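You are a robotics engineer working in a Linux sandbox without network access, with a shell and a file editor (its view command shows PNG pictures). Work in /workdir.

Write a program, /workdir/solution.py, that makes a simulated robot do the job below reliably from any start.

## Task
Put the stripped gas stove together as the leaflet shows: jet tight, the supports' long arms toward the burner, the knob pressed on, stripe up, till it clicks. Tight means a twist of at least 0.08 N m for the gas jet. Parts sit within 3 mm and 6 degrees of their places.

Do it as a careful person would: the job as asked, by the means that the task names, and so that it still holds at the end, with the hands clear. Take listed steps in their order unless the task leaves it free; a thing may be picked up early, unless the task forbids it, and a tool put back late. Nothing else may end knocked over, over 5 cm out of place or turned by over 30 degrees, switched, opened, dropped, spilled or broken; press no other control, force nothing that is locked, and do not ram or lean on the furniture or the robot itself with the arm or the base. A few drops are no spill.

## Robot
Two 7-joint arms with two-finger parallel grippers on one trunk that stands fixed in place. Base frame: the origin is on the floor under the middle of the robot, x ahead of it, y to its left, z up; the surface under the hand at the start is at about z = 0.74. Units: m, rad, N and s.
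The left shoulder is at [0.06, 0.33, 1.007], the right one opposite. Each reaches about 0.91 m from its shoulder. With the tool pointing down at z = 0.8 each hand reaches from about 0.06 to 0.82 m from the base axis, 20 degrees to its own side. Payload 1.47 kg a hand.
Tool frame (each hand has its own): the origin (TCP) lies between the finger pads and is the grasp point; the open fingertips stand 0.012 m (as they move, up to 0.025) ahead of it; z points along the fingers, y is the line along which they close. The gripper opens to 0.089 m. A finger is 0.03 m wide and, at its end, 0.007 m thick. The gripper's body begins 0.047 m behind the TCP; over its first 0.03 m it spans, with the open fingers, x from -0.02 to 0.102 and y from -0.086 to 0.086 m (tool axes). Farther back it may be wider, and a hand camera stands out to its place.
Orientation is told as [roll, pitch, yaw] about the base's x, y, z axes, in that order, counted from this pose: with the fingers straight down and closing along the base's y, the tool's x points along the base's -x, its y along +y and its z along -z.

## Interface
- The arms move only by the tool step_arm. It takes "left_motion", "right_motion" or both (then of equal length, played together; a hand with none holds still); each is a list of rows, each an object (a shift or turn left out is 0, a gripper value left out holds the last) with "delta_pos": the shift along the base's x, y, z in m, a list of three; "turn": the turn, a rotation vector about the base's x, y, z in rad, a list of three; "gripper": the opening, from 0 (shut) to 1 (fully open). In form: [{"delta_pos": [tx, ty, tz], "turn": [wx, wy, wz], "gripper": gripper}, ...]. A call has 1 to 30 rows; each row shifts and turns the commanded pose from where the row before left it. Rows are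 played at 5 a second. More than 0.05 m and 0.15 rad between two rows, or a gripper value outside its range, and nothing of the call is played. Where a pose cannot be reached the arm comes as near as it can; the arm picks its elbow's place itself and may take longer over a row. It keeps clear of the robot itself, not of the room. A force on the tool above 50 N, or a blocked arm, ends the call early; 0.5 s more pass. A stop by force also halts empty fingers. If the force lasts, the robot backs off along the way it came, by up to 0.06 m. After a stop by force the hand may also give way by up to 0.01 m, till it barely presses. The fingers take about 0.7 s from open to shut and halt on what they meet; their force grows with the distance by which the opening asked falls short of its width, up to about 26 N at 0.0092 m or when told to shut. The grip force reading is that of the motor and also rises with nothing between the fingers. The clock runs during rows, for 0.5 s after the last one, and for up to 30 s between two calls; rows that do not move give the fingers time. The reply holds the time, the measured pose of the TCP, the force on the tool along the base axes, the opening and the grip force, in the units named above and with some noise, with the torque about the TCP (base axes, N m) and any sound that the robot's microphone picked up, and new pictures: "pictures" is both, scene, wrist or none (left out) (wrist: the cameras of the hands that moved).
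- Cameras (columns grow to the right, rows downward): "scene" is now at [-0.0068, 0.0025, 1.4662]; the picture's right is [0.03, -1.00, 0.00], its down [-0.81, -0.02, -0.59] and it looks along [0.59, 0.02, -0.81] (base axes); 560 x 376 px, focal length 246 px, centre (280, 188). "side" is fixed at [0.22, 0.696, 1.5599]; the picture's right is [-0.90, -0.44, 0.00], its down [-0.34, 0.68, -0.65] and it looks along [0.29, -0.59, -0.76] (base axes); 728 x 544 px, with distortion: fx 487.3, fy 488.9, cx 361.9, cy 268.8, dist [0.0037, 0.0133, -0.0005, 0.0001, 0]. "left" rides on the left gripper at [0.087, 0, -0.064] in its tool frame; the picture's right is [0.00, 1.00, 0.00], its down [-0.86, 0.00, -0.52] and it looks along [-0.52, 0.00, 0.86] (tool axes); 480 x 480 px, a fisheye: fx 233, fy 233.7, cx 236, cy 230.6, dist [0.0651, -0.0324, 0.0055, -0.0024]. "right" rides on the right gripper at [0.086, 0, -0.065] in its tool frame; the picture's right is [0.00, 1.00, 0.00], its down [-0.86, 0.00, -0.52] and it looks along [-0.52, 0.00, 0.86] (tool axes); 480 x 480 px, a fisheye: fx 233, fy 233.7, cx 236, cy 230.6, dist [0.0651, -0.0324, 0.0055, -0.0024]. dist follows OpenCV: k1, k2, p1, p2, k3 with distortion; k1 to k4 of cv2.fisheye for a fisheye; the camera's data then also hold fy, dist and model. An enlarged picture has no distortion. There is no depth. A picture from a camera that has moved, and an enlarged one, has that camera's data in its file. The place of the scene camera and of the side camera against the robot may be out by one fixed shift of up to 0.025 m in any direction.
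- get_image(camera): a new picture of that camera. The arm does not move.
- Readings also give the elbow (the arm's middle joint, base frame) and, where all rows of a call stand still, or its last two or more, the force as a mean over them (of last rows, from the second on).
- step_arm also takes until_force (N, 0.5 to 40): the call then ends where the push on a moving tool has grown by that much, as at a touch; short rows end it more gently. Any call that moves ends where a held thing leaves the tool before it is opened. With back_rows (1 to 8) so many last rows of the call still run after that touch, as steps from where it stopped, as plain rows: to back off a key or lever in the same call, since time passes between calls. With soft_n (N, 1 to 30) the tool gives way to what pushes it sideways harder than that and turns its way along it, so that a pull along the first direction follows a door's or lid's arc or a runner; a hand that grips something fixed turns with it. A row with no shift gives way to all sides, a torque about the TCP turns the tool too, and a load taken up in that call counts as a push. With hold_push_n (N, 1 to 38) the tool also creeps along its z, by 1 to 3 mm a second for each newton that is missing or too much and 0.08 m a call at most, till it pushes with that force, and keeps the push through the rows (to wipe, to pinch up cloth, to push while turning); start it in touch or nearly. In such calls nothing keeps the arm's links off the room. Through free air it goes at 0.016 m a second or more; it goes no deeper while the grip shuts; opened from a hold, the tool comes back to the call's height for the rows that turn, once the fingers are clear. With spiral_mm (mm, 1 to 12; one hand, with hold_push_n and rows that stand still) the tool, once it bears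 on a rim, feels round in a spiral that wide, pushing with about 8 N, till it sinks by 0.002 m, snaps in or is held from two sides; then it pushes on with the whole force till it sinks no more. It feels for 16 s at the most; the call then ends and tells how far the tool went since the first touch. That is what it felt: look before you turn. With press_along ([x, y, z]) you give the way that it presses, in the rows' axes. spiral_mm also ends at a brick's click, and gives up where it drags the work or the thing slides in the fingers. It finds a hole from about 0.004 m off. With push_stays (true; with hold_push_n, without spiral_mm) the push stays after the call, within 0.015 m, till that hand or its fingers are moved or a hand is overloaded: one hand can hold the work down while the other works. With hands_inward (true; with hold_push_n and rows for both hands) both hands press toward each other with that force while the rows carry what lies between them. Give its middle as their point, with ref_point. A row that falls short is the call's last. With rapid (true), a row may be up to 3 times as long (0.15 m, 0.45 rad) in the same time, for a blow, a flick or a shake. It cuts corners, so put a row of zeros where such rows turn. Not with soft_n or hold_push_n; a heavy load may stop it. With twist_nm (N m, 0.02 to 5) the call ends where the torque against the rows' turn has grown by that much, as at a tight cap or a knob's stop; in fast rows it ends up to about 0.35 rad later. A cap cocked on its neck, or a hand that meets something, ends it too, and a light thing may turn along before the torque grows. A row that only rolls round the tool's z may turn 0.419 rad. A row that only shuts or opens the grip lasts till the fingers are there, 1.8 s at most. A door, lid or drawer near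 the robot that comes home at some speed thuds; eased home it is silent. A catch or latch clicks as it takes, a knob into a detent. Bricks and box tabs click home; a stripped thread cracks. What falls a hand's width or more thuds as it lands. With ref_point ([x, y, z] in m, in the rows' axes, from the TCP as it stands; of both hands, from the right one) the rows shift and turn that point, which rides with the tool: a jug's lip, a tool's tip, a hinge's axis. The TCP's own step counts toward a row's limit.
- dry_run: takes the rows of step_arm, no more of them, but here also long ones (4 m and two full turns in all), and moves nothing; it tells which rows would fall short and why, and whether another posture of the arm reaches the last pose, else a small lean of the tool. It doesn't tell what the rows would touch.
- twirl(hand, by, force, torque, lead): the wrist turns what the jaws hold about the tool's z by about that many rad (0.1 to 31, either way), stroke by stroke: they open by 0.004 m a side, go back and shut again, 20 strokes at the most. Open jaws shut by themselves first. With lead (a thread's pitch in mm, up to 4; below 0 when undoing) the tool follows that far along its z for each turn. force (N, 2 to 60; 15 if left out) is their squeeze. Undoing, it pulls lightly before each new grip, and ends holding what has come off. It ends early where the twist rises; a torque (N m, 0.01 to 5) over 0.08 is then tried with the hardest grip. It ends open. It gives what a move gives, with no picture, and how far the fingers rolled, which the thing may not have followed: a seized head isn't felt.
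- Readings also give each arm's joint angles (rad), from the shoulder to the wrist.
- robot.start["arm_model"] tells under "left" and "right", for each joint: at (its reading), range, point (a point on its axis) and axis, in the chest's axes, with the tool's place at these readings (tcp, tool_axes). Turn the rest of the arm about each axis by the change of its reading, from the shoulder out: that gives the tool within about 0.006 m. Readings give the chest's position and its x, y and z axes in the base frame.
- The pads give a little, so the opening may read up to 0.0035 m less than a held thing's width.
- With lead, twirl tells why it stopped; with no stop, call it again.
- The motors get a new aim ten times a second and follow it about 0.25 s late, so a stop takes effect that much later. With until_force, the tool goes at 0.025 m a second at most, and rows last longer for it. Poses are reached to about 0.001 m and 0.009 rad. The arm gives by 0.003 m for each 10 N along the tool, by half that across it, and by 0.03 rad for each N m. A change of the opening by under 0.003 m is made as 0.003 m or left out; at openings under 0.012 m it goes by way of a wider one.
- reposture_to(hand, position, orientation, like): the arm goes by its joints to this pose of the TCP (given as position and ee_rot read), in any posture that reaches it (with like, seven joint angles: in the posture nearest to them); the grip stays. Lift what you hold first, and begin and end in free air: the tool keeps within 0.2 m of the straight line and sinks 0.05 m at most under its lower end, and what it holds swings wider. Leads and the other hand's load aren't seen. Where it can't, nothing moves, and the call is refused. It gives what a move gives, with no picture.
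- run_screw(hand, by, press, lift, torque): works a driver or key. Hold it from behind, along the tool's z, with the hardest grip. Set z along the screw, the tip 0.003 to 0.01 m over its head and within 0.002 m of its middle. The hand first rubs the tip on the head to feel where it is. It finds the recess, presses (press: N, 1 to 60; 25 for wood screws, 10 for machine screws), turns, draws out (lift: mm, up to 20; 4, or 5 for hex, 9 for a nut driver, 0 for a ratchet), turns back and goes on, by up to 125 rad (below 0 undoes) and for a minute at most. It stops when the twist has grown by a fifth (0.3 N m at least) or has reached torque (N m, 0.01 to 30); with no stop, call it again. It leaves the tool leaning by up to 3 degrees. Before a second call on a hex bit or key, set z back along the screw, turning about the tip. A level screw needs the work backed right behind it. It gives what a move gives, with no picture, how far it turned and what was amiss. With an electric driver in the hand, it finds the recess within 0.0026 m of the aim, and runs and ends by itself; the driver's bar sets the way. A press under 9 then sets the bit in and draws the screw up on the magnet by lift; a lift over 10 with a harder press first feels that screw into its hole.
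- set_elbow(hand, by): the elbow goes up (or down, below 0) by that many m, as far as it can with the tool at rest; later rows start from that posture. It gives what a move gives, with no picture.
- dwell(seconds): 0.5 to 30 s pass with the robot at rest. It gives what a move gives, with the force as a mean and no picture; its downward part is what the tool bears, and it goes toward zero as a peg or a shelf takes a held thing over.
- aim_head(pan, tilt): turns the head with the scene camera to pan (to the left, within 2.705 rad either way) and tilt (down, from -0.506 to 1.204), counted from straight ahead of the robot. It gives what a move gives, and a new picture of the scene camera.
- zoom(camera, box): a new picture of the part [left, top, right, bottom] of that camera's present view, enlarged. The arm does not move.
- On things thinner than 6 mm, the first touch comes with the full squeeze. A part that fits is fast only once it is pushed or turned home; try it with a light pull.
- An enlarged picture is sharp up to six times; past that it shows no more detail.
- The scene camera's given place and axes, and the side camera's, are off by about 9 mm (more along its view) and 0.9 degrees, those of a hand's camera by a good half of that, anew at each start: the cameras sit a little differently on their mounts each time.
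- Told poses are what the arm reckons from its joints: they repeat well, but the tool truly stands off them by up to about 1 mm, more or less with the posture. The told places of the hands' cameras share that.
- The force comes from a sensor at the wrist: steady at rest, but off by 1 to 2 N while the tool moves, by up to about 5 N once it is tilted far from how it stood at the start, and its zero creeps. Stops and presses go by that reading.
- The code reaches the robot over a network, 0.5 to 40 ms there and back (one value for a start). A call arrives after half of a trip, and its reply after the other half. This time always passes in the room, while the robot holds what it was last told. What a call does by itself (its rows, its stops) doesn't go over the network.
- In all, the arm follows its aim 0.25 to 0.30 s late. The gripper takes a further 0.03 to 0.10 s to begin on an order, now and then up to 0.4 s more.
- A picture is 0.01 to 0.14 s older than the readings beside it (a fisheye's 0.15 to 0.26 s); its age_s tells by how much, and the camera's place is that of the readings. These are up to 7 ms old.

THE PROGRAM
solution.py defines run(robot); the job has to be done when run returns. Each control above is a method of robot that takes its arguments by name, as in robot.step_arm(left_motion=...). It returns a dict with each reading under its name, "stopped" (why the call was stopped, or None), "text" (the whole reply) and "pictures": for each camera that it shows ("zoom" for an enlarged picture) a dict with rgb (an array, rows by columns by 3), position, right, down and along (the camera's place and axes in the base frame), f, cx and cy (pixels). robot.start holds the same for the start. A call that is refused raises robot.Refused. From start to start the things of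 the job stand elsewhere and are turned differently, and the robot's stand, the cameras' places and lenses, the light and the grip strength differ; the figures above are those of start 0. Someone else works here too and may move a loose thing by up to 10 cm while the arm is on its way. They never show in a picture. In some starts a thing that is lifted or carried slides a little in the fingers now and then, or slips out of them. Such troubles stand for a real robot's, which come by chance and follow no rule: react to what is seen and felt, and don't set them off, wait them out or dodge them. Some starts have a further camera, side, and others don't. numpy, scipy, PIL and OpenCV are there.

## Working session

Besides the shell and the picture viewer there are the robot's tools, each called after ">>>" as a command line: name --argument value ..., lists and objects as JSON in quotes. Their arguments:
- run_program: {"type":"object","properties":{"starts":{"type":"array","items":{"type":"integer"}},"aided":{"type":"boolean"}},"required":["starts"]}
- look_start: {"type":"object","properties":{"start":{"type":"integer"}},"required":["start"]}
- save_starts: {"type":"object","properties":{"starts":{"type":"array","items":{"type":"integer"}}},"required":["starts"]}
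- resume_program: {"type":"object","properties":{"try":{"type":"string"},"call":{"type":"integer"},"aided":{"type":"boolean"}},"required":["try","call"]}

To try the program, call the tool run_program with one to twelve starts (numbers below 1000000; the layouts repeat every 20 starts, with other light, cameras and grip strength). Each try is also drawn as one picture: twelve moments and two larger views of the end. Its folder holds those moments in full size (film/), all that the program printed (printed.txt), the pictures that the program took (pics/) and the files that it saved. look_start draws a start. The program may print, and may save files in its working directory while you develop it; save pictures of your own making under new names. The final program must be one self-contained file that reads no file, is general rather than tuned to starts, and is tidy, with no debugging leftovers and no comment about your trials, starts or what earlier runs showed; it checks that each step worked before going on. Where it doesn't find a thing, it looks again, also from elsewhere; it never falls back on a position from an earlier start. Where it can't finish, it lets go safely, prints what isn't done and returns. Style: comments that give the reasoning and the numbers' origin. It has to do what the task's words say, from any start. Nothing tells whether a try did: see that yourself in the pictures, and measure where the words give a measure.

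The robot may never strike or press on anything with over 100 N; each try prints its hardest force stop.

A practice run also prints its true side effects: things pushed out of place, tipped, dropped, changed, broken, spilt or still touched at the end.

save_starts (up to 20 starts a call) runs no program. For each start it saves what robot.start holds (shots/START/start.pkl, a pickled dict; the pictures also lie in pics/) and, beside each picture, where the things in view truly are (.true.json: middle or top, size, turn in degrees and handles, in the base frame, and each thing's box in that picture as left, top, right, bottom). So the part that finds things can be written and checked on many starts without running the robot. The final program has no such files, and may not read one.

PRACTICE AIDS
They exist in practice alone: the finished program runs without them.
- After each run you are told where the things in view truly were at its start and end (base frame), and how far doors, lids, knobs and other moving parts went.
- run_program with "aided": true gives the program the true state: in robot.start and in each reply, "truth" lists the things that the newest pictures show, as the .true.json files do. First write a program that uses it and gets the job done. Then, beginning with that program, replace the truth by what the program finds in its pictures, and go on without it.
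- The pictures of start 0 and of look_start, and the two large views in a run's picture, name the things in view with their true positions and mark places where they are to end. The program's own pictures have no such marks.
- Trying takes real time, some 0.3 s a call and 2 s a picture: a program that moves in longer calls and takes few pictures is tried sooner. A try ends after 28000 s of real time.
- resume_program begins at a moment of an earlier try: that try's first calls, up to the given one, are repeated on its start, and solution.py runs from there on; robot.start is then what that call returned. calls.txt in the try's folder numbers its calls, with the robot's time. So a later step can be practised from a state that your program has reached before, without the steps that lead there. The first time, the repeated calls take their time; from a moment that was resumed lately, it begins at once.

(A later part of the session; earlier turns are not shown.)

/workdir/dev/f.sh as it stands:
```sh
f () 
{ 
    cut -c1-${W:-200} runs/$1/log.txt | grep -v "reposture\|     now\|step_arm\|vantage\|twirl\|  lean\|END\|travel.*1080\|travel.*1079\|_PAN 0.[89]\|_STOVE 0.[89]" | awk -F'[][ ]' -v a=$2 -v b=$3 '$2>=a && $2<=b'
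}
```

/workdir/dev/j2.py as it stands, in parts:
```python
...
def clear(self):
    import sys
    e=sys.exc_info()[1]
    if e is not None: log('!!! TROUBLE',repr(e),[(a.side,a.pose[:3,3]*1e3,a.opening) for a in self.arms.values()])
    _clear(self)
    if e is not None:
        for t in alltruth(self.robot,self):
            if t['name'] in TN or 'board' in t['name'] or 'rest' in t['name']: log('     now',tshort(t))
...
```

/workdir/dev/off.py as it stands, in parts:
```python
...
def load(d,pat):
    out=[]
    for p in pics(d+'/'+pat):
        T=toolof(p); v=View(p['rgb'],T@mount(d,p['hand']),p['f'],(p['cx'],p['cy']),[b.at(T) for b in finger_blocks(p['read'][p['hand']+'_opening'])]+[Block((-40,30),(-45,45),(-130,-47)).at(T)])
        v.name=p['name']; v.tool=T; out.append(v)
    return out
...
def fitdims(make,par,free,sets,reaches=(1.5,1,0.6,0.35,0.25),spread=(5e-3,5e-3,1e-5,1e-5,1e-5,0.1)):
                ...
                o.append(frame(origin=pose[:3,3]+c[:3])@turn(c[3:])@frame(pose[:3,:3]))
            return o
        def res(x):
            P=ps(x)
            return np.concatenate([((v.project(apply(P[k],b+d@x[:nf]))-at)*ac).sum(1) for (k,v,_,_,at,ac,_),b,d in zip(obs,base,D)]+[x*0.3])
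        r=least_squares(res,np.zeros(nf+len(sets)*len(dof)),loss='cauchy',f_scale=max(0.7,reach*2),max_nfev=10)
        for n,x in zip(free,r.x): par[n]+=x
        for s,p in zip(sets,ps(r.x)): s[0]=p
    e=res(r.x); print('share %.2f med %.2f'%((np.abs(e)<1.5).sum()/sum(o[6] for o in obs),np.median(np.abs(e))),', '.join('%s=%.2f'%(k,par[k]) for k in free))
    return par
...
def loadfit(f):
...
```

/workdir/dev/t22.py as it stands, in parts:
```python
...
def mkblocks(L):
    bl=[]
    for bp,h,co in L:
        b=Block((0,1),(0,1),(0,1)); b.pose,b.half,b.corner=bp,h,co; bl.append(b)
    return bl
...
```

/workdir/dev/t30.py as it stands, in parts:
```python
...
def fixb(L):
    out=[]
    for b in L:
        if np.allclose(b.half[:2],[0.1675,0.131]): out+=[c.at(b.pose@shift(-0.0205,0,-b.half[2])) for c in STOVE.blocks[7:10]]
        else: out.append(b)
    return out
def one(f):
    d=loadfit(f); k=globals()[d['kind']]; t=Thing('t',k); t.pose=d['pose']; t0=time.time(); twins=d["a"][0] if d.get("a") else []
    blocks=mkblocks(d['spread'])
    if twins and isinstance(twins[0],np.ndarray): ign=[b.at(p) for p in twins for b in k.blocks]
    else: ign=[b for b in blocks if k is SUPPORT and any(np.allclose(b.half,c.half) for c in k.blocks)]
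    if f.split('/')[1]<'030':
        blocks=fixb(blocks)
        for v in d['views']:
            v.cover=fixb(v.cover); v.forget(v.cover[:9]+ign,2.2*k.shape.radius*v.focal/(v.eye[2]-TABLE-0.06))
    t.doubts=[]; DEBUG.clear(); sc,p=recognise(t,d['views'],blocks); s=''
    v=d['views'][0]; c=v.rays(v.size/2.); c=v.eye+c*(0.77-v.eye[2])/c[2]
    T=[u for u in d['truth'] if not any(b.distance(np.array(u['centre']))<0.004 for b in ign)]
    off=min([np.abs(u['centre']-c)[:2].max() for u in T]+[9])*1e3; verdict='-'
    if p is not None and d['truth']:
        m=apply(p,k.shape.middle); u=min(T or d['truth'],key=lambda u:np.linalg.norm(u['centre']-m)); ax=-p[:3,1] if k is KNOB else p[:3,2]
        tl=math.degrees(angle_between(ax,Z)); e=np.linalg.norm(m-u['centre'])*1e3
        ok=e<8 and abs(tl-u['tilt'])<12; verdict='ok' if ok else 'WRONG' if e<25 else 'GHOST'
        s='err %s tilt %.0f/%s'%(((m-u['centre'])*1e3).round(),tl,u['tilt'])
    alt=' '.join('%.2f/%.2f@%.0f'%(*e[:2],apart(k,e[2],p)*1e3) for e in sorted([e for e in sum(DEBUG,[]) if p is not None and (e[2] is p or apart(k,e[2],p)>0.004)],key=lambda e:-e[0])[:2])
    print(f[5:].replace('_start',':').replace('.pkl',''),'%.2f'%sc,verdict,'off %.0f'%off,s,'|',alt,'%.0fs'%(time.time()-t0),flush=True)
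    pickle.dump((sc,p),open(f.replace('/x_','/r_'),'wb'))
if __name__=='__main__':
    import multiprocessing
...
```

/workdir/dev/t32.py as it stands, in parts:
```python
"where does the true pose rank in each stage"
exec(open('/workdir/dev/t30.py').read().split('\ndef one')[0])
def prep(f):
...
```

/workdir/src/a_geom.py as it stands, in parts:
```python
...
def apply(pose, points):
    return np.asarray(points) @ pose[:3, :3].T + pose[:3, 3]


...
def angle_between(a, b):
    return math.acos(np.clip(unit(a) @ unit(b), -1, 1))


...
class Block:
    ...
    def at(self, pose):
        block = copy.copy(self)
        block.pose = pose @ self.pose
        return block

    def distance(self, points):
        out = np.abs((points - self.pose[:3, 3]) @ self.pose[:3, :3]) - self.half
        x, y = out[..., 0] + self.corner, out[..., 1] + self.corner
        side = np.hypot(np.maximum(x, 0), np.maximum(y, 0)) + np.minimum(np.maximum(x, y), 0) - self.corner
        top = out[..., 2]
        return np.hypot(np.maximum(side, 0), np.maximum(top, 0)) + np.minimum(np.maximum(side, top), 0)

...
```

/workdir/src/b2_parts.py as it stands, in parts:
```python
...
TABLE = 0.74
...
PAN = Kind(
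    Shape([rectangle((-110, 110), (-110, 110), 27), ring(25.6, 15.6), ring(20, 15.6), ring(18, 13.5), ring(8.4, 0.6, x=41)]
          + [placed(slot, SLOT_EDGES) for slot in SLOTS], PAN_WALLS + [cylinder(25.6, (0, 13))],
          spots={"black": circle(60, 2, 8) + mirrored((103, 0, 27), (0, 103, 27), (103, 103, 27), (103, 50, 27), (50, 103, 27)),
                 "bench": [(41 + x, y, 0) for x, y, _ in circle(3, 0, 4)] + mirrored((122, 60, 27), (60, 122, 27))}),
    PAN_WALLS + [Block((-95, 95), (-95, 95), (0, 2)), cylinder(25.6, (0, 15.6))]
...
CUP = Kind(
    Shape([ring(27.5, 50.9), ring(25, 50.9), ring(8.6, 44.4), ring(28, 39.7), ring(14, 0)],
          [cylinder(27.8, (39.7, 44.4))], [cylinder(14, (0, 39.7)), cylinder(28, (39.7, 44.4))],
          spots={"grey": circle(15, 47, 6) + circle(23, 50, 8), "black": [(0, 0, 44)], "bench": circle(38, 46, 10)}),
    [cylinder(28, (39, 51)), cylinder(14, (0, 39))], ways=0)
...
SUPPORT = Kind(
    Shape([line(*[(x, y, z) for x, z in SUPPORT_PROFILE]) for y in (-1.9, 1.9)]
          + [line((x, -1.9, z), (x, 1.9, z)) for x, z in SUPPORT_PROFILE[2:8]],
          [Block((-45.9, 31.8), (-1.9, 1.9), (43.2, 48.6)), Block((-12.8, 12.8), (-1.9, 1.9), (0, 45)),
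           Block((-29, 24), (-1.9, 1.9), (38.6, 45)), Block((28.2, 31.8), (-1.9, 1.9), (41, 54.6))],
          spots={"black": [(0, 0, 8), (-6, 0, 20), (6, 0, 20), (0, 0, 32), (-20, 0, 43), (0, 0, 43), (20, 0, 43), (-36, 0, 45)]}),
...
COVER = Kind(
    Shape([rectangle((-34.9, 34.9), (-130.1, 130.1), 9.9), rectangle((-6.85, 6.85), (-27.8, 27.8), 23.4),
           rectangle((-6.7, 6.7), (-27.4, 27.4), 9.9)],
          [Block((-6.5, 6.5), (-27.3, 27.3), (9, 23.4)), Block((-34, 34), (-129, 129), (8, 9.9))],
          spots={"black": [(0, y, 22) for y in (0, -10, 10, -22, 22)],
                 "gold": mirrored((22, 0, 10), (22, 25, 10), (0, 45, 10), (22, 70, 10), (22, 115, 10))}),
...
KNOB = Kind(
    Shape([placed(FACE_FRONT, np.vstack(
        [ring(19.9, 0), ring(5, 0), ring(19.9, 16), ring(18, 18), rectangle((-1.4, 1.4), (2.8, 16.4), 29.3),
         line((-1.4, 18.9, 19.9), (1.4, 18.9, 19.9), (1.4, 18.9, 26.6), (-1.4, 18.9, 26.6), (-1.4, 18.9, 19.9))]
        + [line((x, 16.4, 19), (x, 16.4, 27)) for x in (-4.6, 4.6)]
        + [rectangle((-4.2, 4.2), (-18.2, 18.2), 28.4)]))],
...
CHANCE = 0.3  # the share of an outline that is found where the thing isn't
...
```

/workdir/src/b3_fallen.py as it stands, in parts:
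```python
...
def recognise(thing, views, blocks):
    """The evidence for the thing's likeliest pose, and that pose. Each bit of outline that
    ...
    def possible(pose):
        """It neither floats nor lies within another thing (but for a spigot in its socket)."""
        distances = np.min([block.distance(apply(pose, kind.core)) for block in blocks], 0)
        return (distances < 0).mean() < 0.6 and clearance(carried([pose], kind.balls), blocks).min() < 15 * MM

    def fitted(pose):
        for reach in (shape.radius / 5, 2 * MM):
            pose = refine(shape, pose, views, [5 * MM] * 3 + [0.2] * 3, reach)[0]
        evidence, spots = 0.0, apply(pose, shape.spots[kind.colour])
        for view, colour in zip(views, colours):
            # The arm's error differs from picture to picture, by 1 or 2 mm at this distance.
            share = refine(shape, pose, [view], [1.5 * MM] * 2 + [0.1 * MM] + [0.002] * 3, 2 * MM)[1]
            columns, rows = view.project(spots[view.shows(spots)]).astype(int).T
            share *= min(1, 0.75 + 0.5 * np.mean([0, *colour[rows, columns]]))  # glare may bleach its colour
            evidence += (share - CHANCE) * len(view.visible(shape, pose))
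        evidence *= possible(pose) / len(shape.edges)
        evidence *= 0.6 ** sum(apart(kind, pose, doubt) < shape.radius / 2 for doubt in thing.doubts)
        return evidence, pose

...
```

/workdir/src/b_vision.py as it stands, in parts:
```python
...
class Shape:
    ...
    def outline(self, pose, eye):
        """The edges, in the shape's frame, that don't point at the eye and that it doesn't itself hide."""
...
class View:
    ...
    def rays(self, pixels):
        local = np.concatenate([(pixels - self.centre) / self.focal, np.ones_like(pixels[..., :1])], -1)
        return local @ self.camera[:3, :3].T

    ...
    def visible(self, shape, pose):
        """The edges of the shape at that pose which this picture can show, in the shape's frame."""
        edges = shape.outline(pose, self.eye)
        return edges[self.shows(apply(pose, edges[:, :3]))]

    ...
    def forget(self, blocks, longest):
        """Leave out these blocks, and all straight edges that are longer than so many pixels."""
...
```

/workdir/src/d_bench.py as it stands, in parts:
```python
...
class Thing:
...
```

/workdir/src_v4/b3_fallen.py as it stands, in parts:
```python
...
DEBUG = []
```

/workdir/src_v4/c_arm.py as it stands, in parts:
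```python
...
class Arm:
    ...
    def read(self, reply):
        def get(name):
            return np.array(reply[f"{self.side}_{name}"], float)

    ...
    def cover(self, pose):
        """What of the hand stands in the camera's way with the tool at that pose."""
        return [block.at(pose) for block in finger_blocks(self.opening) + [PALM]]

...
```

```bash
cd /workdir; . dev/f.sh && grep -n "TROUBLE\|DROP\|TWIN\|KNOCK" runs/032_start{4016,6001,8018}/log.txt | cut -c1-150; grep examine runs/032_start6001/log.txt | cut -c1-170 | head -12
```

```text
runs/032_start4016/log.txt:175:[301 478] DROP cap (514.6 -93.1 833.0 | -0.2 0.2 11.2)
runs/032_start4016/log.txt:177:[303 480] !!! TROUBLE Lost('the cap slipped from the fingers') [('left', array([514.8, -92.2, 861.6]), 0.0), ('right', 
runs/032_start4016/log.txt:348:[578 872] DROP cover (650.1 28.1 878.9 | -0.5 2.3 39.9)
runs/032_start4016/log.txt:349:[580 874] !!! TROUBLE Lost('the cover slipped from the fingers') [('left', array([ 299.8,  500.3, 1080.3]), 0.0181), ('
runs/032_start4016/log.txt:417:[678 1007] DROP knob (392.8 -31.1 865.3 | -0.2 0.1 -119.5)
runs/032_start4016/log.txt:419:[680 1009] !!! TROUBLE Lost('the knob slipped from the fingers') [('left', array([ 300.5,  500.3, 1080.7]), 0.0181), ('
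runs/032_start4016/log.txt:474:[774 1189]  TWIN KNOB
runs/032_start4016/log.txt:510:[855 1369]  TWIN KNOB
runs/032_start4016/log.txt:553:[951 1586]  TWIN KNOB
runs/032_start4016/log.txt:583:[1016 1726]  TWIN KNOB
runs/032_start4016/log.txt:593:[1035 1766]  TWIN KNOB
runs/032_start4016/log.txt:752:[1323 2198] !!! TROUBLE Lost("the support doesn't sit in its place") [('left', array([ 299.8,  499.9, 1080.5]), 0.0197)
runs/032_start6001/log.txt:333:[577 905] DROP cover (485.3 57.7 839.4 | 0.2 -0.1 90.1)
runs/032_start6001/log.txt:334:[579 907] !!! TROUBLE Lost('the cover slipped from the fingers') [('left', array([484.6,  57.8, 876.9]), 0.0), ('right'
runs/032_start6001/log.txt:463:[782 1158] KNOCKED cap
runs/032_start6001/log.txt:475:[801 1180] KNOCKED support
runs/032_start6001/log.txt:490:[819 1199] !!! TROUBLE Lost("the cap doesn't sit in its place") [('left', array([392.5, 202.4, 920.4]), 0.018), ('right
runs/032_start8018/log.txt:62:[106 116] DROP jet (446.1 148.6 822.4 | 0.1 -0.1 38.8)
runs/032_start8018/log.txt:63:[108 118] !!! TROUBLE Lost('the jet slipped from the fingers') [('left', array([445.6, 148.8, 850.7]), 0.0), ('right', a
runs/032_start8018/log.txt:142:[216 376] DROP igniter (484.4 145.2 824.0 | -0.3 -0.1 -51.5)
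runs/032_start8018/log.txt:143:[218 378] !!! TROUBLE Lost('the igniter slipped from the fingers') [('left', array([484.4, 145.7, 879.2]), 0.0), ('righ
runs/032_start8018/log.txt:264:[406 656] DROP crown (449.9 295.9 848.6 | -0.4 0.1 1.0)
runs/032_start8018/log.txt:265:[408 659] !!! TROUBLE Lost('the crown slipped from the fingers') [('left', array([449.5, 297.4, 876.9]), 0.0), ('right'
runs/032_start8018/log.txt:441:[684 1076] !!! TROUBLE Lost("the support doesn't sit in its place") [('left', array([ 300.1,  500.1, 1080. ]), 0.0181),
runs/032_start8018/log.txt:563:[881 1358] DROP knob (422.7 -193.5 798.6 | 0.1 0.1 -96.0)
runs/032_start8018/log.txt:564:[883 1359] !!! TROUBLE Lost('the knob slipped from the fingers') [('left', array([ 299.8,  500. , 1079.4]), 0.0272), ('
[604 929]  examine 079_COVER 0.66 (486.8 57.9 811.9 | 1.8 -1.6 89.8) 8s [([0.486, 0.057, 0.823], 0)]
[616 949]  examine 080_COVER 0.67 (486.5 57.4 811.5 | 1.2 -0.8 90.3) 9s [([0.486, 0.057, 0.823], 0)]
[843 1222]  examine 107_CAP 0.24 (546.1 209.7 796.4 | -0.6 -0.2 38.2) 12s [([0.546, 0.211, 0.804], 0)]
[856 1248]  examine 108_CAP 0.20 (423.1 161.1 807.6 | 101.8 -39.2 108.7) 11s [([0.546, 0.211, 0.804], 0)]
[871 1279]  examine 109_CAP 0.25 (415.7 287.6 827.9 | 43.9 -100.2 28.0) 12s [([0.546, 0.211, 0.804], 0)]
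[885 1306]  examine 110_CAP 0.31 (546.3 209.6 795.6 | -0.7 0.1 44.7) 16s [([0.546, 0.211, 0.804], 0)]
[900 1336]  examine 111_CAP 0.27 (546.4 209.6 796.6 | -1.2 0.3 161.1) 12s [([0.546, 0.211, 0.804], 0)]
[915 1366]  examine 112_CAP 0.17 (424.4 256.5 801.9 | -102.9 -37.1 -108.4) 13s [([0.546, 0.211, 0.804], 0)]
[928 1394]  examine 113_CAP 0.20 (414.6 149.9 808.2 | 101.8 -62.8 106.9) 12s [([0.546, 0.211, 0.804], 0)]
[942 1421]  examine 114_CAP 0.16 (545.1 212.5 803.9 | 15.7 -2.5 46.4) 11s [([0.546, 0.211, 0.804], 0)]
[957 1457]  examine 115_CAP 0.17 (414.8 292.7 818.1 | 27.9 -84.0 42.7) 11s [([0.546, 0.211, 0.804], 0)]
[972 1484]  examine 116_CAP 0.21 (544.2 207.6 807.6 | -10.1 16.7 44.5) 11s [([0.546, 0.211, 0.804], 0)]
```

```bash
cd /workdir && . dev/f.sh && W=230 f 032_start4016 676 1110 | grep -v "travel\|  grip\|  press"; W=230 f 032_start4016 1300 1325; echo; W=230 f 032_start8018 660 686; cat dev/t31.py
```

```text
[678 1007] DROP knob (392.8 -31.1 865.3 | -0.2 0.1 -119.5)
[680 1009] !!! TROUBLE Lost('the knob slipped from the fingers') [('left', array([ 300.5,  500.3, 1080.7]), 0.0181), ('right', array([362.4, -13.6, 883.4]), 0.0)]
[715 1055]  examine 088_KNOB 0.15 (398.5 -34.1 739.4 | 169.7 -52.9 2.5) 18s [([0.773, -0.236, 0.76], 90)]
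[729 1087]  examine 089_KNOB 0.15 (374.8 -49.0 751.4 | -50.4 -166.2 -15.0) 19s [([0.773, -0.236, 0.76], 90)]
[742 1118]  examine 090_KNOB 0.01 (180.8 58.5 751.5 | -112.9 117.2 39.5) 18s [([0.773, -0.236, 0.76], 90)]
[755 1148]  examine 091_KNOB 0.12 (397.5 -34.1 740.9 | 164.5 -55.0 -48.0) 15s [([0.773, -0.236, 0.76], 90)]
[774 1189]  TWIN KNOB
[774 1189]  examine 092_KNOB 0.06 (464.4 143.0 780.1 | 9.9 -96.0 -7.2) 16s [([0.773, -0.236, 0.76], 90)]
[791 1228]  examine 093_KNOB 0.00 (392.9 -31.0 865.4 | -0.2 0.1 -119.5) 16s [([0.773, -0.236, 0.76], 90)]
[805 1258]  examine 094_KNOB 0.21 (552.4 -214.9 760.5 | 120.6 109.8 29.8) 17s [([0.773, -0.236, 0.76], 90)]
[822 1297]  examine 095_KNOB 0.00 (185.5 149.9 749.3 | 129.3 -106.3 4.7) 15s [([0.773, -0.236, 0.76], 90)]
[836 1326]  examine 096_KNOB 0.10 (592.0 164.3 828.5 | 48.7 93.7 -19.2) 15s [([0.773, -0.236, 0.76], 90)]
[855 1369]  TWIN KNOB
[855 1369]  examine 097_KNOB 0.02 (436.0 -385.0 764.1 | 44.9 9.0 -77.9) 21s [([0.773, -0.236, 0.76], 90)]
[868 1402]  examine 098_KNOB 0.12 (544.2 57.8 857.0 | 9.8 132.1 31.3) 14s [([0.773, -0.236, 0.76], 90)]
[886 1441]  examine 099_KNOB 0.16 (459.2 274.1 817.4 | 67.9 -40.9 124.3) 15s [([0.773, -0.236, 0.76], 90)]
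[905 1485]  examine 100_KNOB 0.00 (392.9 -31.0 865.4 | -0.2 0.1 -119.5) 15s [([0.773, -0.236, 0.76], 90)]
[919 1514]  examine 101_KNOB 0.21 (607.0 -222.3 743.5 | -77.8 54.5 44.1) 16s [([0.773, -0.236, 0.76], 90)]
[933 1546]  examine 102_KNOB 0.20 (657.4 -227.9 743.4 | -105.1 108.8 4.6) 16s [([0.773, -0.236, 0.76], 90)]
[951 1586]  TWIN KNOB
[951 1586]  examine 103_KNOB 0.06 (589.9 126.6 826.8 | 72.5 -27.2 116.6) 14s [([0.773, -0.236, 0.76], 90)]
[965 1620]  examine 104_KNOB 0.00 (392.9 -31.0 865.4 | -0.2 0.1 -119.5) 14s [([0.773, -0.236, 0.76], 90)]
[980 1652]  examine 105_KNOB 0.06 (609.7 170.3 818.1 | 30.5 84.8 -36.7) 14s [([0.773, -0.236, 0.76], 90)]
[998 1689]  examine 106_KNOB 0.19 (557.7 -219.1 766.5 | -111.0 120.0 15.9) 16s [([0.773, -0.236, 0.76], 90)]
[1016 1726]  TWIN KNOB
[1016 1726]  examine 107_KNOB 0.08 (613.4 261.3 801.8 | 78.9 50.7 -120.0) 14s [([0.773, -0.236, 0.76], 90)]
[1035 1766]  TWIN KNOB
[1035 1766]  examine 108_KNOB 0.12 (427.0 -447.3 735.0 | -112.8 17.9 -117.2) 16s [([0.773, -0.236, 0.76], 90)]
[1048 1798]  examine 109_KNOB 0.11 (807.3 22.4 748.3 | 15.0 -158.3 -40.6) 15s [([0.773, -0.236, 0.76], 90)]
[1066 1837]  examine 110_KNOB 0.25 (484.9 295.1 809.1 | 34.9 85.4 -34.8) 13s [([0.773, -0.236, 0.76], 90)]
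[1085 1875]  examine 111_KNOB 0.21 (362.7 -515.0 758.3 | 130.3 114.5 16.4) 15s [([0.773, -0.236, 0.76], 90)]
[1100 1907]  examine 112_KNOB 0.20 (592.7 -451.6 756.0 | 97.7 -44.1 -52.3) 15s [([0.773, -0.236, 0.76], 90)]
[1303 2183] travel right [432.2 187.2 917.6] q [ 0.92  0.62  0.04  1.31 -0.03  1.21  0.17] err 0.8
[1304 2183]  fit 128_SUPPORT 0.76 (470.2 146.2 795.0 | 0.0 -0.1 -135.3) d [-0.14  0.15  0.37] T [0.476, 0.153, 0.823] y-135.0 t0 z0.796
[1304 2183]  fit 129_SUPPORT 0.78 (470.1 146.3 795.1 | -0.3 -0.0 -135.3) d [-0.11  0.1   0.11] T [0.476, 0.153, 0.823] y-135.0 t0 z0.796
[1307 2188] travel right [583.5 141.4 917.7] q [ 0.71  0.74  0.02  1.16 -0.01  1.06 -0.05] err 0.5
[1311 2190] travel right [583.5 141.3 917.7] q [ 0.71  0.74  0.02  1.16 -0.01  1.06 -0.05] err 0.6
[1313 2191] travel right [583.5 141.3 917.7] q [ 0.71  0.74  0.02  1.16 -0.01  1.06 -0.05] err 0.3
[1317 2194] travel right [543.9 180.6 917.6] q [ 0.8   0.74  0.03  1.17 -0.03  1.06  0.05] err 0.5
[1318 2194]  fit 131_SUPPORT 0.55 (602.5 150.2 795.3 | -0.1 -0.1 -44.6) d [ 0.03  0.07 -0.12] T [0.596, 0.155, 0.824] y-45.0 t6 z0.796
[1318 2194]  fit 132_SUPPORT 0.63 (602.5 150.5 794.3 | -0.1 -0.1 -45.1) d [0.02 0.35 0.4 ] T [0.596, 0.155, 0.824] y-45.0 t6 z0.796
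[1318 2194]  fit 133_SUPPORT 0.57 (602.4 150.8 796.1 | -0.1 -0.1 -44.5) d [-0.06  0.12 -0.78] T [0.596, 0.155, 0.824] y-45.0 t6 z0.796
[1318 2194]  fit 134_SUPPORT 0.77 (599.6 147.8 795.4 | -4.0 2.1 -45.1) d [-2.87 -2.4   0.1 ] T [0.596, 0.155, 0.824] y-45.0 t6 z0.796
[1321 2198] travel right [503.7 180.6 967.5] q [ 0.84  0.6   0.04  1.26 -0.04  1.11  0.1 ] err 0.5
[1323 2198] !!! TROUBLE Lost("the support doesn't sit in its place") [('left', array([ 299.8,  499.9, 1080.5]), 0.0197), ('right', array([503.7, 180.6, 967.5]), 0.0)]

[660 1044]   grip -6.2 -> 4.0 F [ 0.1 -0.7  0. ]
[662 1048]   press False (15, 0.004) short [-0.32 -0.22  0.29] F [ 0.3 -0.3 -0.8] M [0.03 0.02 0.  ]
[665 1054] travel right [371.1  94.9 883.4] q [ 0.8   0.28  0.15  1.93 -0.06  0.93  0.31] err 0.8
[669 1064]   press True (4,) short [ 0.4  -0.04  6.19] F [ 0.4 -0.5  0.2] M [ 0.08  0.01 -0.01]
[669 1064]   seated support (-0.4 0.3 1.2 | -0.0 0.1 -0.3)
[670 1065]   grip 17.8 -> 18.1 F [ 0.2 -0.7  0. ]
[674 1069] travel right [371.7  94.9 918.6] q [ 0.79  0.24  0.16  1.89 -0.04  1.01  0.3 ] err 0.2
[678 1072] travel right [337.2 137.8 919. ] q [ 0.85  0.29  0.2   1.82 -0.07  1.04  0.42] err 0.5
[679 1072]  fit 079_SUPPORT 0.75 (371.5 95.0 796.4 | -0.1 0.0 -142.1) d [0.64 0.65 1.19] T [0.377, 0.099, 0.823] y-142.0 t0 z0.796
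[679 1072]  fit 080_SUPPORT 0.84 (371.4 95.8 797.4 | -0.3 0.9 -142.1) d [-0.11  0.78  0.98] T [0.377, 0.099, 0.823] y-142.0 t0 z0.796
[682 1076] travel right [417.4 137.8 968.7] q [ 0.79  0.41  0.17  1.5  -0.07  1.23  0.3 ] err 0.3
[684 1076] !!! TROUBLE Lost("the support doesn't sit in its place") [('left', array([ 300.1,  500.1, 1080. ]), 0.0181), ('right', array([417.4, 137.8, 968.7]), 0.0181)]
exec(open('/workdir/dev/t22.py').read().split('def one')[0])
ims=[]
for f in sys.argv[1:]:
    d=loadfit(f); k=globals()[d['kind']]; p=pickle.load(open(f.replace('/x_','/r_'),'rb'))[1] if os.path.exists(f.replace('/x_','/r_')) else None
    v=d['views'][0]; c=v.rays(v.size/2.); c=v.eye+c*(0.77-v.eye[2])/c[2]
    u=min(d['truth'],key=lambda u:np.linalg.norm(u['centre']-c))
    for v in d['views']:
        im=overlay(v,[(k.shape,p)] if p is not None and not os.environ.get('BARE') else [],2)
        c=v.project(np.array(u['centre']))*2; r=1.5*k.shape.radius/v.pixel(np.array(u['centre']))*2
        im=cv2.resize(cv2.getRectSubPix(im,(int(2*r),int(2*r)),tuple(map(float,c))),(480,480),interpolation=cv2.INTER_CUBIC); cv2.putText(im,v.name,(4,24),0,0.9,(0,0,255),2); ims.append(im)
sheet(ims,cols=int(os.environ.get('COLS',6)),sc=float(os.environ.get('SC',0.5)))
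```

```bash
cd /workdir && grep -h "END" runs/*/log.txt | grep -v " t0 \|knob" | wc -l; grep "END" runs/*/log.txt | grep -v " t0 \|knob" | cut -c1-150 | head -30;  grep "END pan support" runs/*/log.txt | wc -l; grep -n "0.596, 0.15[2-6], 0.82" runs/032_start4016/log.txt | cut -c1-200 | head -20
```

```text
32
runs/022_start124/log.txt:[627 860] END pan support[0.464, 0.084, 0.771] y134.0 t122 z[0.754, 0.788]
runs/022_start124/log.txt:[627 860] END pan support[0.838, -0.244, 0.768] y-114.0 t54 z[0.75, 0.786]
runs/022_start124/log.txt:[627 860] END pan support[0.882, -0.257, 0.746] y-99.0 t100 z[0.739, 0.754]
runs/022_start126/log.txt:[926 1205] END canister bay cover[0.521, 0.1, 0.828] y-91.0 t7 z[0.81, 0.846]
runs/022_start126/log.txt:[926 1205] END pan support[0.455, 0.307, 0.828] y134.0 t13 z[0.794, 0.862]
runs/022_start126/log.txt:[926 1205] END pan support[0.577, 0.308, 0.824] y45.0 t5 z[0.796, 0.851]
runs/022_start126/log.txt:[926 1205] END pan support[0.578, 0.186, 0.824] y-45.0 t6 z[0.796, 0.851]
runs/022_start127/log.txt:[537 738] END pan support[0.407, 0.269, 0.826] y132.0 t11 z[0.793, 0.859]
runs/022_start127/log.txt:[537 738] END pan support[0.529, 0.265, 0.824] y43.0 t5 z[0.796, 0.851]
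runs/022_start128/log.txt:[929 1228] END pan support[0.495, -0.173, 0.742] y-172.0 t90 z[0.74, 0.744]
runs/022_start129/log.txt:[1171 1542] END pan support[0.676, -0.148, 0.766] y-97.0 t60 z[0.718, 0.813]
runs/022_start129/log.txt:[1171 1542] END pan support[0.667, -0.212, 0.774] y-99.0 t75 z[0.729, 0.819]
runs/022_start129/log.txt:[1171 1542] END pan support[0.734, -0.178, 0.777] y-103.0 t58 z[0.758, 0.796]
runs/022_start129/log.txt:[1171 1542] END pan support[0.755, -0.181, 0.778] y-98.0 t7 z[0.748, 0.808]
runs/027_start211/log.txt:[925 1394] END canister bay cover[0.431, 0.109, 0.827] y-91.0 t2 z[0.81, 0.844]
runs/028_start1010/log.txt:[326 574] END burner cup[0.816, -0.054, 0.761] y-22.0 t70 z[0.717, 0.806]
runs/029_start1018/log.txt:[511 736] END burner cup[0.717, 0.027, 0.763] y-28.0 t66 z[0.719, 0.807]
runs/029_start1018/log.txt:[511 736] END gas jet[0.417, 0.148, 0.77] y-85.0 t90 z[0.759, 0.781]
runs/029_start5005/log.txt:[1009 1654] END pan support[0.537, -0.196, 0.747] y-39.0 t101 z[0.739, 0.755]
runs/029_start5005/log.txt:[1009 1654] END pan support[0.701, 0.109, 0.742] y-162.0 t90 z[0.74, 0.744]
runs/029_start5008/log.txt:[1166 2087] END spark igniter[0.473, 0.122, 0.795] y-135.0 t1 z[0.762, 0.827]
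runs/029_start5008/log.txt:[1166 2087] END pan support[0.503, 0.007, 0.756] y179.0 t90 z[0.754, 0.758]
runs/029_start5008/log.txt:[1166 2087] END pan support[0.444, 0.102, 0.798] y165.0 t90 z[0.796, 0.8]
runs/029_start5008/log.txt:[1166 2087] END pan support[0.645, -0.153, 0.764] y-90.0 t40 z[0.718, 0.81]
runs/029_start5009/log.txt:[1600 3037] END pan support[0.37, 0.139, 0.769] y45.0 t64 z[0.722, 0.816]
runs/029_start5009/log.txt:[1600 3037] END pan support[0.6, 0.056, 0.77] y112.0 t65 z[0.736, 0.804]
runs/029_start5009/log.txt:[1600 3037] END pan support[0.669, 0.058, 0.756] y-175.0 t90 z[0.754, 0.758]
runs/029_start5009/log.txt:[1600 3037] END pan support[0.826, 0.028, 0.742] y-136.0 t90 z[0.74, 0.744]
runs/029_start5016/log.txt:[739 1109] END pan support[0.468, 0.208, 0.806] y104.0 t75 z[0.785, 0.827]
runs/030_start3006/log.txt:[1118 1732] END pan support[0.496, -0.217, 0.742] y95.0 t90 z[0.74, 0.744]
140
361:[587 878]      now pan support[0.596, 0.155, 0.824] y-45.0 t6 z[0.796, 0.851]
431:[687 1013]      now pan support[0.596, 0.155, 0.824] y-45.0 t6 z[0.796, 0.851]
745:[1318 2194]  fit 131_SUPPORT 0.55 (602.5 150.2 795.3 | -0.1 -0.1 -44.6) d [ 0.03  0.07 -0.12] T [0.596, 0.155, 0.824] y-45.0 t6 z0.796
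746:[1318 2194]  fit 132_SUPPORT 0.63 (602.5 150.5 794.3 | -0.1 -0.1 -45.1) d [0.02 0.35 0.4 ] T [0.596, 0.155, 0.824] y-45.0 t6 z0.796
747:[1318 2194]  fit 133_SUPPORT 0.57 (602.4 150.8 796.1 | -0.1 -0.1 -44.5) d [-0.06  0.12 -0.78] T [0.596, 0.155, 0.824] y-45.0 t6 z0.796
748:[1318 2194]  fit 134_SUPPORT 0.77 (599.6 147.8 795.4 | -4.0 2.1 -45.1) d [-2.87 -2.4   0.1 ] T [0.596, 0.155, 0.824] y-45.0 t6 z0.796
763:[1328 2200]      now pan support[0.596, 0.155, 0.824] y-45.0 t6 z[0.796, 0.851]
778:[1351 2229]  examine 137_SUPPORT 0.48 (598.9 146.1 801.9 | -3.2 0.4 -45.1) 11s [([0.475, 0.272, 0.823], 0), ([0.595, 0.272, 0.823], 0), ([0.476, 0.153, 0.823], 0), ([0.596, 0.155, 0.824], 6)]
784:[1365 2254]  examine 138_SUPPORT 0.72 (603.0 150.7 796.0 | -0.1 -0.6 -45.1) 11s [([0.475, 0.272, 0.823], 0), ([0.595, 0.272, 0.823], 0), ([0.476, 0.153, 0.823], 0), ([0.596, 0.155, 0.824], 6)]
794:[1379 2277]  fit 140_SUPPORT 0.73 (599.7 147.8 796.4 | -5.2 1.9 -44.7) d [-0.01  0.03 -0.03] T [0.596, 0.155, 0.824] y-45.0 t6 z0.796
```

```bash
cd /workdir && OMP_NUM_THREADS=1 BARE=1 COLS=3 SC=0.8 python3 dev/t31.py runs/032_start6001/x_107_CAP.pkl runs/032_start6001/x_110_CAP.pkl
```

```text
(no output)
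```

View /workdir/view/m.png

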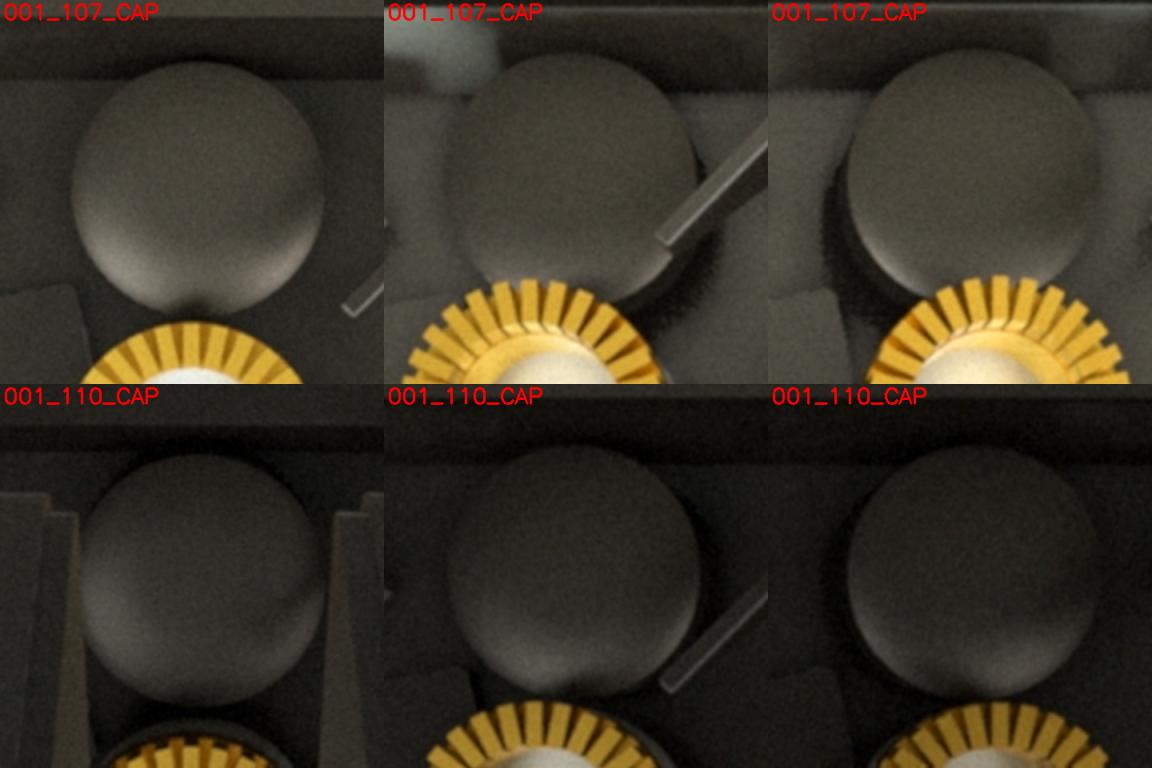

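```bash
cd /workdir && cat > dev/t38.py <<'E'
"offline: dump all candidates of saved examinations"
exec(open('/workdir/dev/t30.py').read().split('def one(f):\n    d=loadfit(f); k=globals()[d[\'kind\']]; t=Thing')[0])
src=open('/workdir/src/b3_fallen.py').read()
src=src.replace("        evidence, spots = 0.0,","        rec=[]\n        evidence, spots = 0.0,")
src=src.replace("            share *= min(1, 0.75","            raw=share\n            share *= min(1, 0.75")
src=src.replace("        evidence *= possible(pose)","        DEBUG.append((pose,rec,possible(pose)))\n        evidence *= possible(pose)")
src=src.replace("            evidence += (share - CHANCE)","            rec.append((raw,np.mean([0,*colour[rows,columns]]),len(view.visible(shape,pose)),len(shape.outline(pose,view.eye))))\n            evidence += (share - CHANCE)")
exec(src); DEBUG=[]
def one(f):
    o=f.replace('/x_','/c_')
    if os.path.exists(o): return
    d=loadfit(f); k=globals()[d['kind']]; t=Thing('t',k); t.pose=d['pose']; twins=d["a"][0] if d.get("a") else []
    blocks=mkblocks(d['spread'])
    if twins and isinstance(twins[0],np.ndarray): ign=[b.at(p) for p in twins for b in k.blocks]
    else: ign=[b for b in blocks if k is SUPPORT and any(np.allclose(b.half,c.half) for c in k.blocks)]
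    if f.split('/')[1]<'030':
        blocks=fixb(blocks)
        for v in d['views']:
            v.cover=fixb(v.cover); v.forget(v.cover[:9]+ign,2.2*k.shape.radius*v.focal/(v.eye[2]-TABLE-0.06))
    DEBUG.clear(); recognise(t,d['views'],blocks)
    v=d['views'][0]; c=v.rays(v.size/2.); c=v.eye+c*(0.77-v.eye[2])/c[2]
    T=[u for u in d['truth'] if not any(b.distance(np.array(u['centre']))<0.004 for b in ign)]
    pickle.dump((d['kind'],list(DEBUG),T,c),open(o,'wb'))
if __name__=='__main__':
    import multiprocessing
    fs=[f for a in sys.argv[1:] for f in sorted(glob.glob(a))]
    with multiprocessing.get_context('fork').Pool(2) as P: P.map(one,fs,1)
E
for d in runs/0{28,29,30,31,32}*; do echo $d $(ls $d/x_*.pkl 2>/dev/null | sed 's/.*_//' | sort | uniq -c | tr -s ' \n' ' '); done
```

```text
runs/028_start1010 1 CUP.pkl 1 JET.pkl
runs/028_start12 1 PAN.pkl
runs/028_start13
runs/028_start2011 3 CAP.pkl 2 CROWN.pkl 1 IGNITER.pkl 1 JET.pkl
runs/029_start1018 8 CUP.pkl 4 JET.pkl
runs/029_start5002 1 IGNITER.pkl 15 PAN.pkl
runs/029_start5005 16 SUPPORT.pkl
runs/029_start5008 20 SUPPORT.pkl
runs/029_start5009 1 CAP.pkl 39 SUPPORT.pkl
runs/029_start5016 7 SUPPORT.pkl
runs/030_start1003 1 COVER.pkl 2 CUP.pkl 2 JET.pkl 1 KNOB.pkl 2 SUPPORT.pkl
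runs/030_start2004 2 CAP.pkl 2 COVER.pkl 2 CROWN.pkl 1 IGNITER.pkl 1 SUPPORT.pkl
runs/030_start3006 1 PAN.pkl 7 SUPPORT.pkl
runs/030_start4017 3 CAP.pkl 1 COVER.pkl 1 CUP.pkl 1 KNOB.pkl
runs/031_start126 1 COVER.pkl 2 CROWN.pkl
runs/031_start200
runs/031_start2004 2 CAP.pkl 2 COVER.pkl 4 CROWN.pkl 1 IGNITER.pkl 2 SUPPORT.pkl
runs/031_start4016 5 CAP.pkl 1 COVER.pkl 2 KNOB.pkl
runs/032_start4016 2 CAP.pkl 1 COVER.pkl 26 KNOB.pkl 2 SUPPORT.pkl
runs/032_start6001 49 CAP.pkl 2 COVER.pkl
runs/032_start7012 2 CAP.pkl 4 CROWN.pkl 1 CUP.pkl 1 IGNITER.pkl
runs/032_start8018 1 CROWN.pkl 1 IGNITER.pkl 1 JET.pkl 2 KNOB.pkl 2 SUPPORT.pkl
```

```bash
cd /workdir && export OMP_NUM_THREADS=1; (python3 dev/t38.py 'runs/032*/x_*.pkl' 'runs/031*/x_*.pkl' 'runs/030*/x_*.pkl' 'runs/02[89]*/x_*.pkl' > /tmp/t38.log 2>&1; echo done >> /tmp/t38.log) & sleep 570; cat /tmp/t38.log; ls runs/*/c_*.pkl | wc -l
```

```text
103
```

```bash
cd /workdir && cat > dev/t39.py <<'E'
"offline: scoring rules on dumped candidates"
exec(open('/workdir/dev/t22.py').read().split('def one')[0])
D=[]
for f in sorted(glob.glob('runs/*/c_*.pkl')):
    n,C,T,c=pickle.load(open(f,'rb')); k=globals()[n]; L=[]
    for p,rec,ok in C:
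        if not ok: continue
        m=apply(p,k.shape.middle); cls='ghost'
        if T:
            u=min(T,key=lambda u:np.linalg.norm(u['centre']-m)); ax=-p[:3,1] if k is KNOB else p[:3,2]
            tl=math.degrees(angle_between(ax,Z)); e=np.linalg.norm(m-u['centre'])*1e3
            cls='ok' if e<8 and abs(tl-u['tilt'])<12 else 'wrong' if e<(40 if k in(PAN,COVER,SUPPORT,CUP) else 25) else 'ghost'
        L.append((cls,np.array(rec)))
    off=min([np.abs(u['centre']-c)[:2].max() for u in T]+[9])*1e3
    D.append((f[5:].replace('_start',':')[:-4],n,k,L,off))
def sh(r): return r[:,0]*np.minimum(1,0.75+0.5*r[:,1])
RULES={'now':lambda k,r:((sh(r)-0.3)*r[:,2]).sum()/len(k.shape.edges),
 'z':lambda k,r:((sh(r)-0.3)*r[:,2]).sum()/np.sqrt(max(1,r[:,2].sum()))/10,
 'z.2':lambda k,r:((sh(r)-0.2)*r[:,2]).sum()/np.sqrt(max(1,r[:,2].sum()))/10,
 'out':lambda k,r:((sh(r)-0.3)*r[:,2]/r[:,3]).sum(),
 'zout':lambda k,r:((sh(r)-0.3)*r[:,2]).sum()/np.sqrt(max(1,r[:,2].sum())*r[:,3].sum())*3,
 'mix':lambda k,r:((sh(r)-0.3)*r[:,2]/np.sqrt(r[:,3]*len(k.shape.edges))).sum(),
 'now.4':lambda k,r:((sh(r)-0.4)*r[:,2]).sum()/len(k.shape.edges)}
if __name__=='__main__':
  for name,rule in RULES.items():
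    print('==',name); wrong=[]
    for kn in sorted({d[1] for d in D}):
        tr=[];gh=[]
        for f,n,k,L,off in D:
            if n!=kn: continue
            b={c:max([rule(k,r) for cc,r in L if cc==c]+[-1]) for c in('ok','wrong','ghost')}
            gh.append(b['ghost'])
            if b['ok']>-1 and off<85:
                tr.append(b['ok'])
                if b['wrong']>b['ok']: wrong.append(f[1:].replace('/c_',':'))
        print('  %-8s true n=%d'%(kn,len(tr)),np.sort(tr)[:6],'med %.2f'%np.median(tr or [0]),' ghosts',np.sort(gh)[::-1][:5])
    print('  wrong',wrong)
E
sleep 560; cat /tmp/t38.log; ls runs/*/c_*.pkl | wc -l
```

```text
202
```

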